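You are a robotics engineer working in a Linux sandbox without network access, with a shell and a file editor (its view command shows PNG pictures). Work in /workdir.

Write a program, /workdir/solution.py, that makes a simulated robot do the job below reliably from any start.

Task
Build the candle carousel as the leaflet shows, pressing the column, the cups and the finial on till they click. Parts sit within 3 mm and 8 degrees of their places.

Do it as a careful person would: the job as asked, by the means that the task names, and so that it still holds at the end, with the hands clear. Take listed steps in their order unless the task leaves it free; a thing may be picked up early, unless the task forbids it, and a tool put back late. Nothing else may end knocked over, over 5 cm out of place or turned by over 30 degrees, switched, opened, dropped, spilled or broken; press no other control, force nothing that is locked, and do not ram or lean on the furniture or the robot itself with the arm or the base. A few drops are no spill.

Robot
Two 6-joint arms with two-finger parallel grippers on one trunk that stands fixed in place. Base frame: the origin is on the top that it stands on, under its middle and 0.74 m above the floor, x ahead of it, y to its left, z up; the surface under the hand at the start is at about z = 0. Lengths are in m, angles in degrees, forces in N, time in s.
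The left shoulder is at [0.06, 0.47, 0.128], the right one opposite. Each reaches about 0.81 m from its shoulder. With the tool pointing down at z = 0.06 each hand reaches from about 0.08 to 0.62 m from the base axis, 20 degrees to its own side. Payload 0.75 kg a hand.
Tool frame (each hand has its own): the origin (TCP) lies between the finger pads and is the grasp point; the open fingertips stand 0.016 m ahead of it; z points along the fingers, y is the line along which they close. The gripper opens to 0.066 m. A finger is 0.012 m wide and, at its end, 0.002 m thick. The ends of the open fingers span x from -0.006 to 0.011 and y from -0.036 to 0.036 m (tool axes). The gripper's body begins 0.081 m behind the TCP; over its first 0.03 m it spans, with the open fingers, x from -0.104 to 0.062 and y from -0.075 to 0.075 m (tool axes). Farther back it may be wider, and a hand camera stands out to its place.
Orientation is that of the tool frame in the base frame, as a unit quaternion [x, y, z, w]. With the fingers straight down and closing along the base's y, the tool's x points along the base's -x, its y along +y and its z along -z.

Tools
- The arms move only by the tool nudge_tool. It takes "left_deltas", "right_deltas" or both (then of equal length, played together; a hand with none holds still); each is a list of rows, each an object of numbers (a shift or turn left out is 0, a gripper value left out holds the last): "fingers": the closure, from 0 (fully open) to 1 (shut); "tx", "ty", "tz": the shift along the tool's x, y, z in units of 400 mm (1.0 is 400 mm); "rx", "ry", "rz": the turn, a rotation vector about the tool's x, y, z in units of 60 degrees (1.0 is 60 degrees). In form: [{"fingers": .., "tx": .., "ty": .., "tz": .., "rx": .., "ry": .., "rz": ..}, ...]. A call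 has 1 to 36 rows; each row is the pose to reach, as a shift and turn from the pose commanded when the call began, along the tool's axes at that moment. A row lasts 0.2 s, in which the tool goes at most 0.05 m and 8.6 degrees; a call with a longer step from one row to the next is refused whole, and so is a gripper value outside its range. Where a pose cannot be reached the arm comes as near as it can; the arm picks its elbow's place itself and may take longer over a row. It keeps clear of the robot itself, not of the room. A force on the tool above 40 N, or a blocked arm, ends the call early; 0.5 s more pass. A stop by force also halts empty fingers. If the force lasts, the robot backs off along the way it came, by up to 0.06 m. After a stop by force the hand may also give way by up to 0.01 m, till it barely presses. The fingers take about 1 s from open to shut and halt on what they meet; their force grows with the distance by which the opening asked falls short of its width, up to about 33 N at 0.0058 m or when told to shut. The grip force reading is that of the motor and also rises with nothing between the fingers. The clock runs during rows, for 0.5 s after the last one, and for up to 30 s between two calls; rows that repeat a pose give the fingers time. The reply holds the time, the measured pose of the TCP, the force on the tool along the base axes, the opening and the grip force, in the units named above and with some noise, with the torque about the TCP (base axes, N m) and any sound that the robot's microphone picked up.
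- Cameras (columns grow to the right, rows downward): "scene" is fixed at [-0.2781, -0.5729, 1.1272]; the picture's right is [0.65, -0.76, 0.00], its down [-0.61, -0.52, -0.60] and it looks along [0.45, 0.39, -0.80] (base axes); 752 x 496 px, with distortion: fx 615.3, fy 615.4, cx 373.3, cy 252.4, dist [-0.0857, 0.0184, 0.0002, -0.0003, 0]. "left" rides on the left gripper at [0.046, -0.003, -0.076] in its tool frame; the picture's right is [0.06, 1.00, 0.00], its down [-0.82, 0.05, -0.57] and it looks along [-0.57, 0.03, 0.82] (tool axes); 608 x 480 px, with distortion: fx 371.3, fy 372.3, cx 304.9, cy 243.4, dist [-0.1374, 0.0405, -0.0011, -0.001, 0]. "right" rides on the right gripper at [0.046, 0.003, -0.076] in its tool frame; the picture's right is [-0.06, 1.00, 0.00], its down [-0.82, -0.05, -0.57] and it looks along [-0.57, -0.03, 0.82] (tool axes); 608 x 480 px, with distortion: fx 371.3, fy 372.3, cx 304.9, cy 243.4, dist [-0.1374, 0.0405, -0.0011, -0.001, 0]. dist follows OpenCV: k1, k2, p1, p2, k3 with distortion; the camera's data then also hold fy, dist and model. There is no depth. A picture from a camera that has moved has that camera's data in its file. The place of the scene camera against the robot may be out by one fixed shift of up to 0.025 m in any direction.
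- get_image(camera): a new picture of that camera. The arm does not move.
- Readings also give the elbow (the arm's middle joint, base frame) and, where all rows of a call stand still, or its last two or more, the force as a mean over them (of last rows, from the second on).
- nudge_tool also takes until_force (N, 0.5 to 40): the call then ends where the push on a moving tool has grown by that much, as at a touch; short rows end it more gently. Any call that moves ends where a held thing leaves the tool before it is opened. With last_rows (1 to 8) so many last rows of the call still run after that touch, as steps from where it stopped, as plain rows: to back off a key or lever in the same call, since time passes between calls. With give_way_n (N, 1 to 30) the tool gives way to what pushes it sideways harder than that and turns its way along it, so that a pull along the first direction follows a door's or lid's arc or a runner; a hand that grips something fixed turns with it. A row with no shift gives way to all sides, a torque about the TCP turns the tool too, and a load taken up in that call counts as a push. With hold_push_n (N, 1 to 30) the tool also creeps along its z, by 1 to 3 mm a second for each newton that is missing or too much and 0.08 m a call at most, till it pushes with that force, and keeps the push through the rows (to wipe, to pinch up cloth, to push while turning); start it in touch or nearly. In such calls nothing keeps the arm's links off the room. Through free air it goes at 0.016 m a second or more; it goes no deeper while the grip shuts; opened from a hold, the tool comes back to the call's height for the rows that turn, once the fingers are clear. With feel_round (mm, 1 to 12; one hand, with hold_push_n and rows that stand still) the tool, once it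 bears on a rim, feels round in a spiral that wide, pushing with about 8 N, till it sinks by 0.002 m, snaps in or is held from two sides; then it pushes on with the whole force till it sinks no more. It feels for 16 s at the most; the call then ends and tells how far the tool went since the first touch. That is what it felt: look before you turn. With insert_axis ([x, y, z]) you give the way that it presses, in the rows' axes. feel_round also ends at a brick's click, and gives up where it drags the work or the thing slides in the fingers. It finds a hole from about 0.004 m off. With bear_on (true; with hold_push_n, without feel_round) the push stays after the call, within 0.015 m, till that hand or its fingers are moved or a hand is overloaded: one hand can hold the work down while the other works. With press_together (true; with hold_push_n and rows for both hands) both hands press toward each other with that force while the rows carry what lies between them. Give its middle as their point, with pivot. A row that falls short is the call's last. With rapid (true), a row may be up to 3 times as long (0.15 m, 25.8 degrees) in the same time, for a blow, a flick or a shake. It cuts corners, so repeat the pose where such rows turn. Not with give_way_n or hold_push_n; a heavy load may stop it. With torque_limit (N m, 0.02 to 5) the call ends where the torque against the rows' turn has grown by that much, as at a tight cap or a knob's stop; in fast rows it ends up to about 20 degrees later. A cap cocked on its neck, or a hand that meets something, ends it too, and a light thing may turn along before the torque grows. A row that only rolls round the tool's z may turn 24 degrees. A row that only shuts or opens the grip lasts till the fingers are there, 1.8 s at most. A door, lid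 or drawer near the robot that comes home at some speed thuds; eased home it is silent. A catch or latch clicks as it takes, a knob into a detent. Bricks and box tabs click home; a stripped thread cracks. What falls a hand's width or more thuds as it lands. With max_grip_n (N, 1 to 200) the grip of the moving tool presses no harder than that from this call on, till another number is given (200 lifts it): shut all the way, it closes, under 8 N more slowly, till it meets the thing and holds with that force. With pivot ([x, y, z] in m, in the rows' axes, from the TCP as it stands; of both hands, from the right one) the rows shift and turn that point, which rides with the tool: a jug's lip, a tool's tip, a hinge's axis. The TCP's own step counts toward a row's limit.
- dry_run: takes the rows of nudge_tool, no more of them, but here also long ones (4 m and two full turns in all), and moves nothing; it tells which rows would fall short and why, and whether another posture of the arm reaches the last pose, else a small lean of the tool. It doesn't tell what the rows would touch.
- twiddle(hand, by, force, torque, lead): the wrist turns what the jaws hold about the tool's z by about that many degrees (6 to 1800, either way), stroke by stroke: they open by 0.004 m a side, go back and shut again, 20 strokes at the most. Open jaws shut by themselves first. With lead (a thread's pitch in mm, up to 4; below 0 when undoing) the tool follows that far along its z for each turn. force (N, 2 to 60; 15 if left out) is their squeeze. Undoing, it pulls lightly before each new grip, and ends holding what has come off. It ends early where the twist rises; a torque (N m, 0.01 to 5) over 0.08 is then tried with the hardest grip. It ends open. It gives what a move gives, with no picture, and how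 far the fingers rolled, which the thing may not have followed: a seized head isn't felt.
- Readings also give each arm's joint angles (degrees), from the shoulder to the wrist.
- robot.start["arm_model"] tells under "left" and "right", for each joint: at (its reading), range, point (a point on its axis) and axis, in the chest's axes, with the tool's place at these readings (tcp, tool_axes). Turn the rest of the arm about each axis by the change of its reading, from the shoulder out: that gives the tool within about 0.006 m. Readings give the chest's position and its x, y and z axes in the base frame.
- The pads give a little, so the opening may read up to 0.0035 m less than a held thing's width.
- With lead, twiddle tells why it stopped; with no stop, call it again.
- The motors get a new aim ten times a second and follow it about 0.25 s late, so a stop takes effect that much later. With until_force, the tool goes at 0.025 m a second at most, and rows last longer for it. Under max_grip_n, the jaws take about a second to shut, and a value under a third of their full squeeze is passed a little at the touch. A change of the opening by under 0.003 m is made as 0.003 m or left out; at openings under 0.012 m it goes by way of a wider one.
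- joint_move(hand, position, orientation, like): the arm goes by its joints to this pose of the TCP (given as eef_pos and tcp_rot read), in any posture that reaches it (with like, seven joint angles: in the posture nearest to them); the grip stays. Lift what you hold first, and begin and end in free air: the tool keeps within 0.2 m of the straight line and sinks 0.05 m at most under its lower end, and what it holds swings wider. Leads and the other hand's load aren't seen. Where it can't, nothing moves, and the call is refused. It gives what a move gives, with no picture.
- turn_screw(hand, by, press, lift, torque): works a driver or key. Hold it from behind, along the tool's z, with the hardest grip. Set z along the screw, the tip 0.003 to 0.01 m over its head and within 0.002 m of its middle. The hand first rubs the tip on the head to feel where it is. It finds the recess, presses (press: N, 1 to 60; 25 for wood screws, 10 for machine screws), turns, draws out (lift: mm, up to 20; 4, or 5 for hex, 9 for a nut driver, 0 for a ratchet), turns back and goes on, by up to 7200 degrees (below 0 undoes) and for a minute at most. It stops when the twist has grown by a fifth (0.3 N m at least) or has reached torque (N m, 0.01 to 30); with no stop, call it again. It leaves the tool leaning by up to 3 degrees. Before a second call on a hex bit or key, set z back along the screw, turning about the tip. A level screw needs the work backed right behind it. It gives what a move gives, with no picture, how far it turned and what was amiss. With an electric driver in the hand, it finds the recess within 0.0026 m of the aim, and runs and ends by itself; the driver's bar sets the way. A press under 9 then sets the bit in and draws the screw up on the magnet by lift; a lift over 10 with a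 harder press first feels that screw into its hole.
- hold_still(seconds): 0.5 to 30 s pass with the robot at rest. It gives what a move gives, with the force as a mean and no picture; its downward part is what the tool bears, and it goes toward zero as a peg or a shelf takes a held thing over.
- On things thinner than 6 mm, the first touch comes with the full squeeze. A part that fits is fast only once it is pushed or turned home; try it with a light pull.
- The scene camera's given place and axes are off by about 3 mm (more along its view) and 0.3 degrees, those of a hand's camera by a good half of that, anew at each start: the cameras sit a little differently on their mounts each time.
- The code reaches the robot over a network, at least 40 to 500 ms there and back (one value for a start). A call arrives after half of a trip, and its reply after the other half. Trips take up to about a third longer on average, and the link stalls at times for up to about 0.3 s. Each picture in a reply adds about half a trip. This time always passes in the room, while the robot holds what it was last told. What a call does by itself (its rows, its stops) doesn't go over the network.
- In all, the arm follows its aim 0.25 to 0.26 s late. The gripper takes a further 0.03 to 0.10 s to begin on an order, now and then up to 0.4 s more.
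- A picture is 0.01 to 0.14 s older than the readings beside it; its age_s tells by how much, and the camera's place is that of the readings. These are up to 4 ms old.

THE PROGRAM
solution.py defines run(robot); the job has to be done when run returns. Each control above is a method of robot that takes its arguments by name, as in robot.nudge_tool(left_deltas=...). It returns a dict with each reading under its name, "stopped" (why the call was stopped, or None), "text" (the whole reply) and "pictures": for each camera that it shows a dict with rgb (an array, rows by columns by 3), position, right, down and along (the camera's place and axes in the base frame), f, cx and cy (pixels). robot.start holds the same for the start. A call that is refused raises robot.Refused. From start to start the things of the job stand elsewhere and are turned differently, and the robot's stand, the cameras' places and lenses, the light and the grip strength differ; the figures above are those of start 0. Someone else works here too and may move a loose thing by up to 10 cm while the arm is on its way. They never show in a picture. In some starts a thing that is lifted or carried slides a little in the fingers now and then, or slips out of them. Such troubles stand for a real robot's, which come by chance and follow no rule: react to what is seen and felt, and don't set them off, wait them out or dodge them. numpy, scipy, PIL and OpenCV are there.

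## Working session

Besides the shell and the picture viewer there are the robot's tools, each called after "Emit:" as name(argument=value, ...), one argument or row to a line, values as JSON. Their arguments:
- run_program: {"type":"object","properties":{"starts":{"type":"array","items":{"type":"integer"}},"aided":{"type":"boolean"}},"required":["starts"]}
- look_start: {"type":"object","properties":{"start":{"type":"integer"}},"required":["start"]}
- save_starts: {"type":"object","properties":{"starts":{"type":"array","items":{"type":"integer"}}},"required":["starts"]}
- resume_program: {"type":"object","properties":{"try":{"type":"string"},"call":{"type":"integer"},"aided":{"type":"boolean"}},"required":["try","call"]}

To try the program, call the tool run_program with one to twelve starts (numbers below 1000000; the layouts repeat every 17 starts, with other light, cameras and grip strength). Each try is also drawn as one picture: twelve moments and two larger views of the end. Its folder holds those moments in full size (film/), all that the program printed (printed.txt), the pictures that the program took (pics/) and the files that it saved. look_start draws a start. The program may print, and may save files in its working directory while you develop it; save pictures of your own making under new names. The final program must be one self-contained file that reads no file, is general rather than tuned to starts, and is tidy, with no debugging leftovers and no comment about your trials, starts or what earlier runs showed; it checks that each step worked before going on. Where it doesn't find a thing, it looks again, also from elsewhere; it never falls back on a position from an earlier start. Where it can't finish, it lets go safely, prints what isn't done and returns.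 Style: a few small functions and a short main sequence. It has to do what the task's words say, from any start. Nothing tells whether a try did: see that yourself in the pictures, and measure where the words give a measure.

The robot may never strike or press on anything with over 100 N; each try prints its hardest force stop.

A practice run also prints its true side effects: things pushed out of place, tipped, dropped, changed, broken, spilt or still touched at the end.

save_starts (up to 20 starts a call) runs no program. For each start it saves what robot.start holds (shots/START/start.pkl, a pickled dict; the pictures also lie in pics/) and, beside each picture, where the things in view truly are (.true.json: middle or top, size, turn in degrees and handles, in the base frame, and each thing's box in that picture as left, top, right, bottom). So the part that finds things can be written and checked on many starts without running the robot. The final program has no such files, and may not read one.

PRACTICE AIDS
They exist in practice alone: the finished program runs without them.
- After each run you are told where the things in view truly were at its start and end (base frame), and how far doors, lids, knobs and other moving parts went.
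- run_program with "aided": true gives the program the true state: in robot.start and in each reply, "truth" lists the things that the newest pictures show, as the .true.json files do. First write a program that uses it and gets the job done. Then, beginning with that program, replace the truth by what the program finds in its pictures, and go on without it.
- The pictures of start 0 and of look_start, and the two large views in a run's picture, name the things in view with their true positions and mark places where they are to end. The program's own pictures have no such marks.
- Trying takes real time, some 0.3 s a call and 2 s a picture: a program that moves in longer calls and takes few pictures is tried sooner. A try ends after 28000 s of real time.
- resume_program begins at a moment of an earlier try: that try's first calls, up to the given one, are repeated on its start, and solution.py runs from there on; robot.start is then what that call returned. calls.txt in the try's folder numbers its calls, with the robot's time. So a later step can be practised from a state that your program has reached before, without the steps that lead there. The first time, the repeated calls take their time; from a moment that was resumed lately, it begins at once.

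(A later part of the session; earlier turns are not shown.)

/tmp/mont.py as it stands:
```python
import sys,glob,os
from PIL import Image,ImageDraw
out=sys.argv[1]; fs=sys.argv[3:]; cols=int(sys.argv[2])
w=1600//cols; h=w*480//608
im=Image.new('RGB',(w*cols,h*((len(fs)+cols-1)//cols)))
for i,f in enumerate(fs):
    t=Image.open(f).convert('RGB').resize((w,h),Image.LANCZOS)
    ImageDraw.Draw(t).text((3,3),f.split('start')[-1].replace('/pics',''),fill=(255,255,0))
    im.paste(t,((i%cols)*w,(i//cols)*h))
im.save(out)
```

```bash
cd /workdir; cp final_v2.py solution.py; grep -vE "confirm|  down|search|host|examine|checkpoint" runs/044*/say.txt | cut -c1-230
```

```text
[23 1497s] detour inf 101.0 0
[23 1497s] PULL left [435.1  83.3  30.9] t106.4@168 y-12.2 tool [417.6  93.   35. ] t135.0@-102 y77.8 to [491.7 181.8  35.9] t106.4@168 y-12.2 0.035
[27 1511s] refit finial 1.00 [ 1.3 -0.4 -1.6] [436.4  82.9  29.3] t107.1@167 y-12.4
[30 1514s] refit finial 1.00 [-0.2 -0.5 -0.2] [436.2  82.4  29.1] t107.3@167 y-14.2
[35 1519s] grasp err [ 0.1 -0.7  0.3] [-1.7, 2.2, -0.2] [  31.6   32.9   93.    58.1   53.  -108.1]
[38 1524s] pulled 0.0
[41 1528s] laid 0.0 [-0.3, -0.5, 1.7]
[43 1532s] SETBACK a finial lay where no hand could take it
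[59 1564s] SETBACK a finial lay where no hand could take it
[81 1614s] SETBACK a finial lay where no hand could take it
[99 1664s] SETBACK a finial lay where no hand could take it
[119 1720s] SETBACK a finial lay where no hand could take it
[138 1774s] SETBACK a finial lay where no hand could take it
[154 1816s] detour inf 101.0 0
[154 1816s] SETBACK a finial lay where no hand could take it
[179 1884s] detour inf 101.0 0
[179 1884s] SETBACK a finial lay where no hand could take it
[200 1940s] detour inf 101.0 0
[200 1940s] SETBACK a finial lay where no hand could take it
[217 1983s] detour inf 101.0 0
[217 1983s] SETBACK a finial lay where no hand could take it
[241 2035s] detour inf 101.0 0
[241 2035s] SETBACK a finial lay where no hand could take it
[265 2098s] detour inf 101.0 0
[265 2098s] SETBACK a finial lay where no hand could take it
[285 2156s] detour inf 101.0 0
[285 2156s] SETBACK a finial lay where no hand could take it
[307 2214s] detour inf 101.0 0
[307 2214s] SETBACK a finial lay where no hand could take it
```

```bash
cd /workdir; md5sum solution.py final_v2.py; ls runs/044_start481/pics | grep png | head -20 | tr '\n' ' '; grep -E "search" runs/044*/say.txt | grep -v "\['finial'\]" | cut -c1-200 | head -16
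```

```text
b01e5a48fa00e72768bd754340173c7b  solution.py
b01e5a48fa00e72768bd754340173c7b  final_v2.py
1049_left.png 1057_left.png 1063_right.png 1070_left.png 1073_left.png 1077_left.png 1080_left.png 1088_left.png 1091_left.png 1098_left.png 1102_right.png 1107_left.png 1109_left.png 1115_left.png 1119_right.png 1124_left.png 1126_left.png 1128_left.png 1130_left.png 1132_left.png [20 1491s] search [0.4 0.2 0. ] 0 [] 
[23 1497s] search [0.4 0.2 0. ] 3 [] 
[57 1562s] search [0.5 0.2 0. ] 0 [] 
[59 1564s] search [0.5 0.2 0. ] 3 [] 
[81 1614s] search [0.4 0.1 0. ] 0 [] 
[95 1653s] search [0.5 0.1 0. ] 0 [] 
[99 1664s] search [0.5 0.1 0. ] 3 [] 
[115 1708s] search [0.5 0.1 0. ] 0 [] 
[119 1720s] search [0.5 0.1 0. ] 3 [] 
[133 1760s] search [0.5 0.1 0. ] 0 [] 
[138 1774s] search [0.5 0.1 0. ] 3 [] 
[152 1814s] search [0.5 0.2 0. ] 0 [] 
[154 1816s] search [0.5 0.2 0. ] 3 [] 
[179 1884s] search [0.4 0.2 0. ] 3 [] 
[200 1940s] search [0.4 0.2 0. ] 3 [] 
[217 1983s] search [0.4 0.2 0. ] 3 [] 
```

```bash
cd /workdir; srt(){ ls $1/pics/*.png | awk -F/ '{n=$NF; sub(/_.*/,"",n); print n+0, $0}' | sort -n | cut -d' ' -f2; }; python /tmp/mont.py /tmp/g481.png 4 $(srt runs/044_start481 | grep -v /000_ | head -16)
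```

```text
(no output)
```

View /tmp/g481.png

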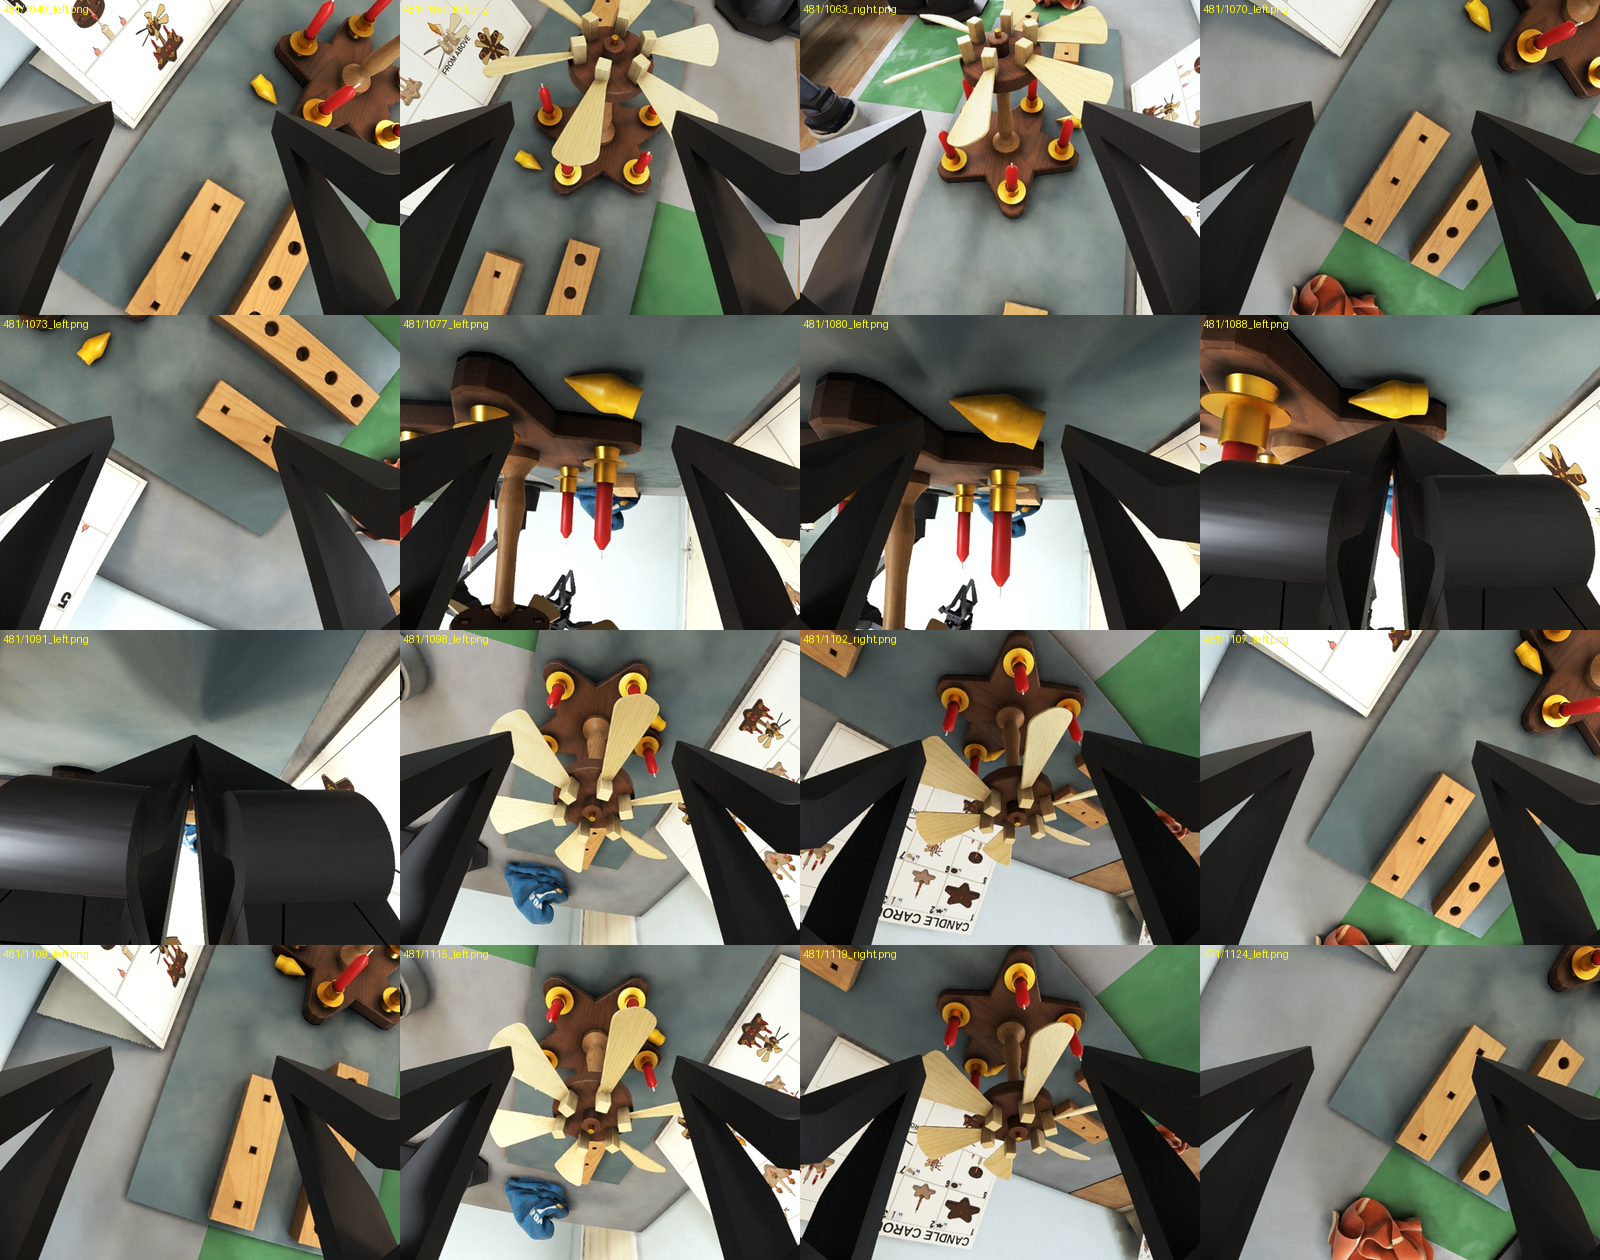

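```bash
cd /workdir; cp bak42/p[1-7].py src/; cmp solution.py runs/042_start489/solution.py && echo same-as-run; python -m py_compile solution.py && echo compiles; grep -nEi "say\(|truth|pickle|open\(|checkpoint|start [0-9]" solution.py; python -m pyflakes solution.py 2>&1 | head; 
srt(){ ls $1/pics/*.png | awk -F/ '{n=$NF; sub(/_.*/,"",n); print n+0, $0}' | sort -n | cut -d' ' -f2; }
fs=""; for s in 478 479 486; do fs="$fs $(srt runs/042_start$s | tail -2 | tr '\n' ' ') $(ls runs/042_start$s/film/* | sort -V | tail -1)"; done; echo $fs; python /tmp/mont.py /tmp/last.png 3 $fs; cat runs/042_start478/printed.txt runs/042_start479/printed.txt; for s in 478 479; do grep -v -E "nudge_tool$|get_image$|joint_move$" runs/042_start$s/calls.txt | head; done
```

```text
same-as-run
compiles
python3.13: No module named pyflakes
runs/042_start478/pics/1119_right.png runs/042_start478/pics/1126_left.png runs/042_start478/film/11_1694s.png runs/042_start479/pics/1135_right.png runs/042_start479/pics/1140_left.png runs/042_start479/film/11_1530s.png runs/042_start486/pics/1164_left.png runs/042_start486/pics/1172_right.png runs/042_start486/film/11_1992s.png
Setback: the right arm fell short: stopped in row 7 (right hand): the held thing left the tool; the commanded pose is now the measured one
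Setback: the right hand does not get to its place
The carousel is built.
Setback: the right arm fell short: stopped in row 6 (right hand): the held thing left the tool; the commanded pose is now the measured one
The carousel is built.
```

View /tmp/last.png

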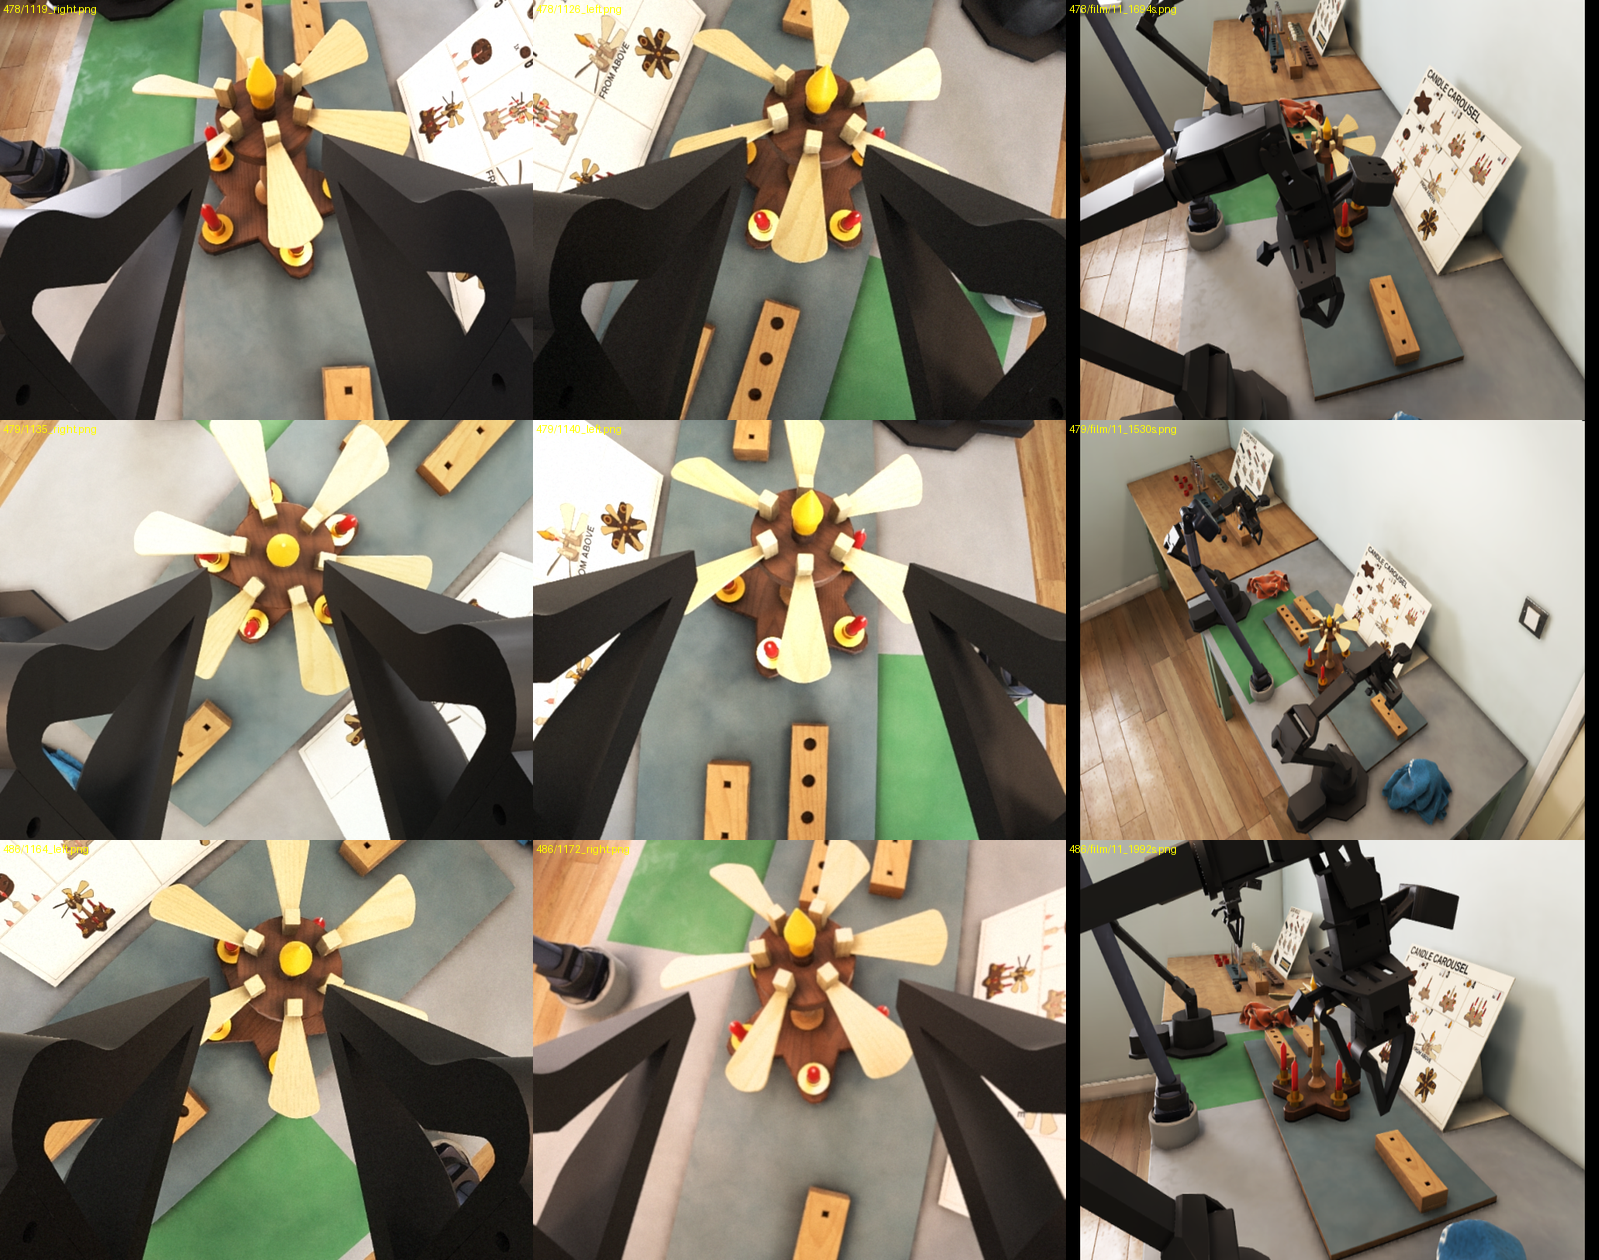

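```bash
cd /workdir; srt(){ ls $1/pics/*.png | awk -F/ '{n=$NF; sub(/_.*/,"",n); print n+0, $0}' | sort -n | cut -d' ' -f2; }
cat > /tmp/red.py <<'E'
import sys,cv2,numpy as np
fs=sys.argv[1:]; sc=[]
for i,f in enumerate(fs):
    h=cv2.cvtColor(cv2.imread(f),cv2.COLOR_BGR2HSV); m=(((h[...,0]<4)|(h[...,0]>174))&(h[...,1]>150)&(h[...,2]>90)).astype(np.uint8)
    m=cv2.morphologyEx(m,cv2.MORPH_CLOSE,np.ones((5,5))); n,_,st,_=cv2.connectedComponentsWithStats(m)
    sc.append((min((st[1:,4]>80).sum(),5),i,f))
print(' '.join(f for _,_,f in sorted(sc)[-4:]))
E
fs=""; for s in 478 479 486; do fs="$fs $(python /tmp/red.py $(srt runs/042_start$s | tail -72))"; done; python /tmp/mont.py /tmp/last.png 4 $fs
```

```text
(no output)
```

View /tmp/last.png

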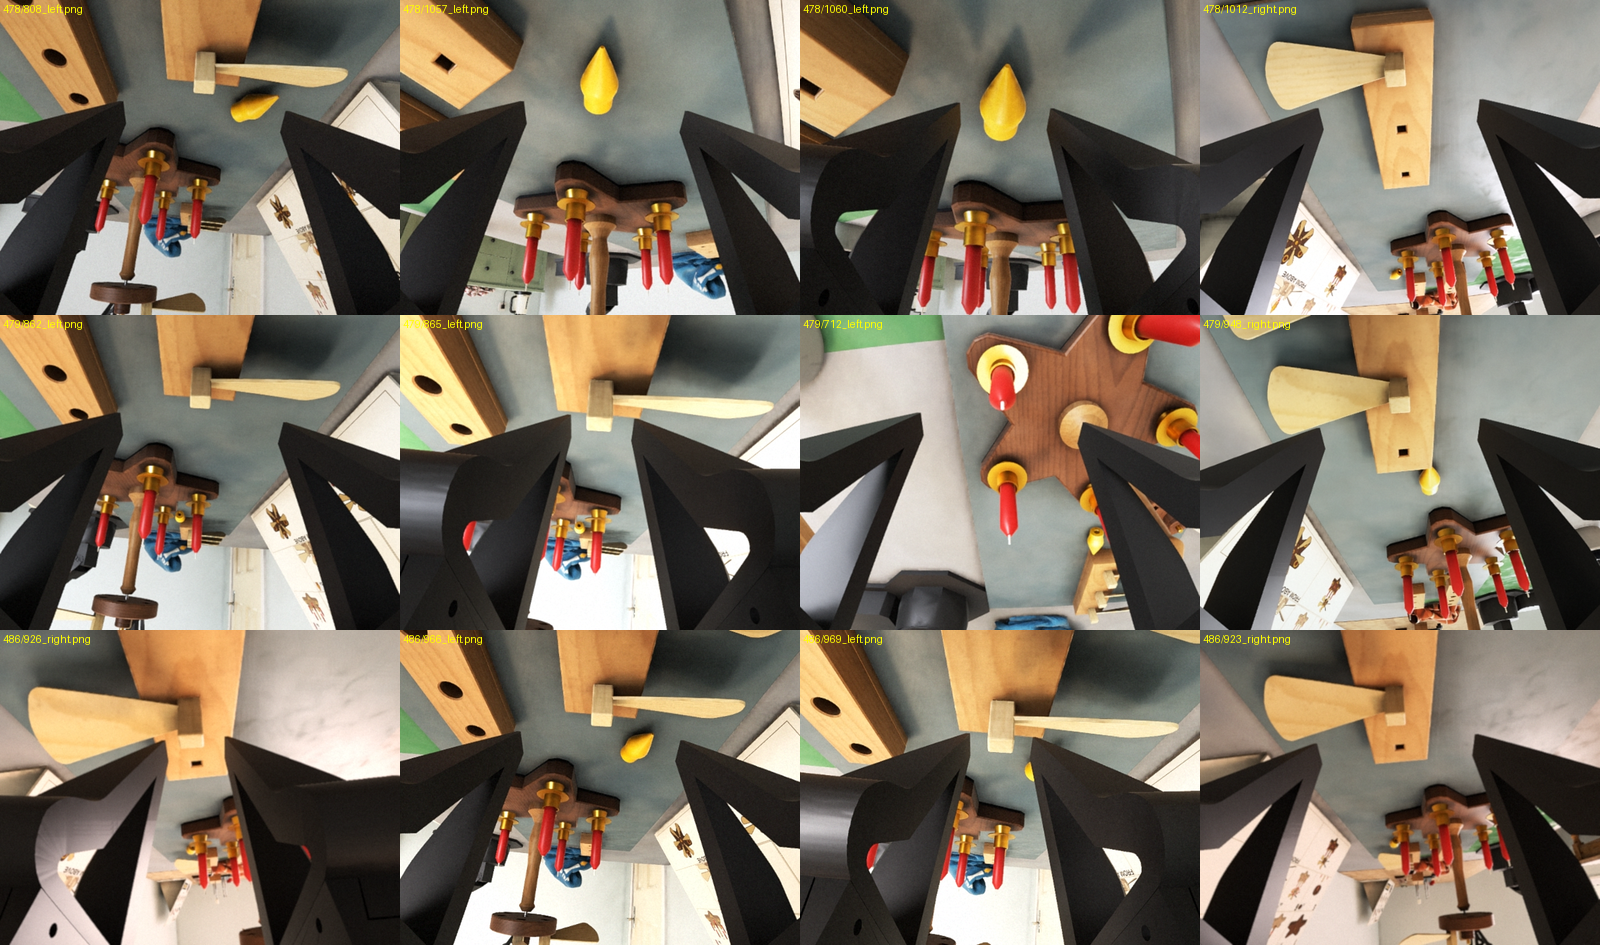

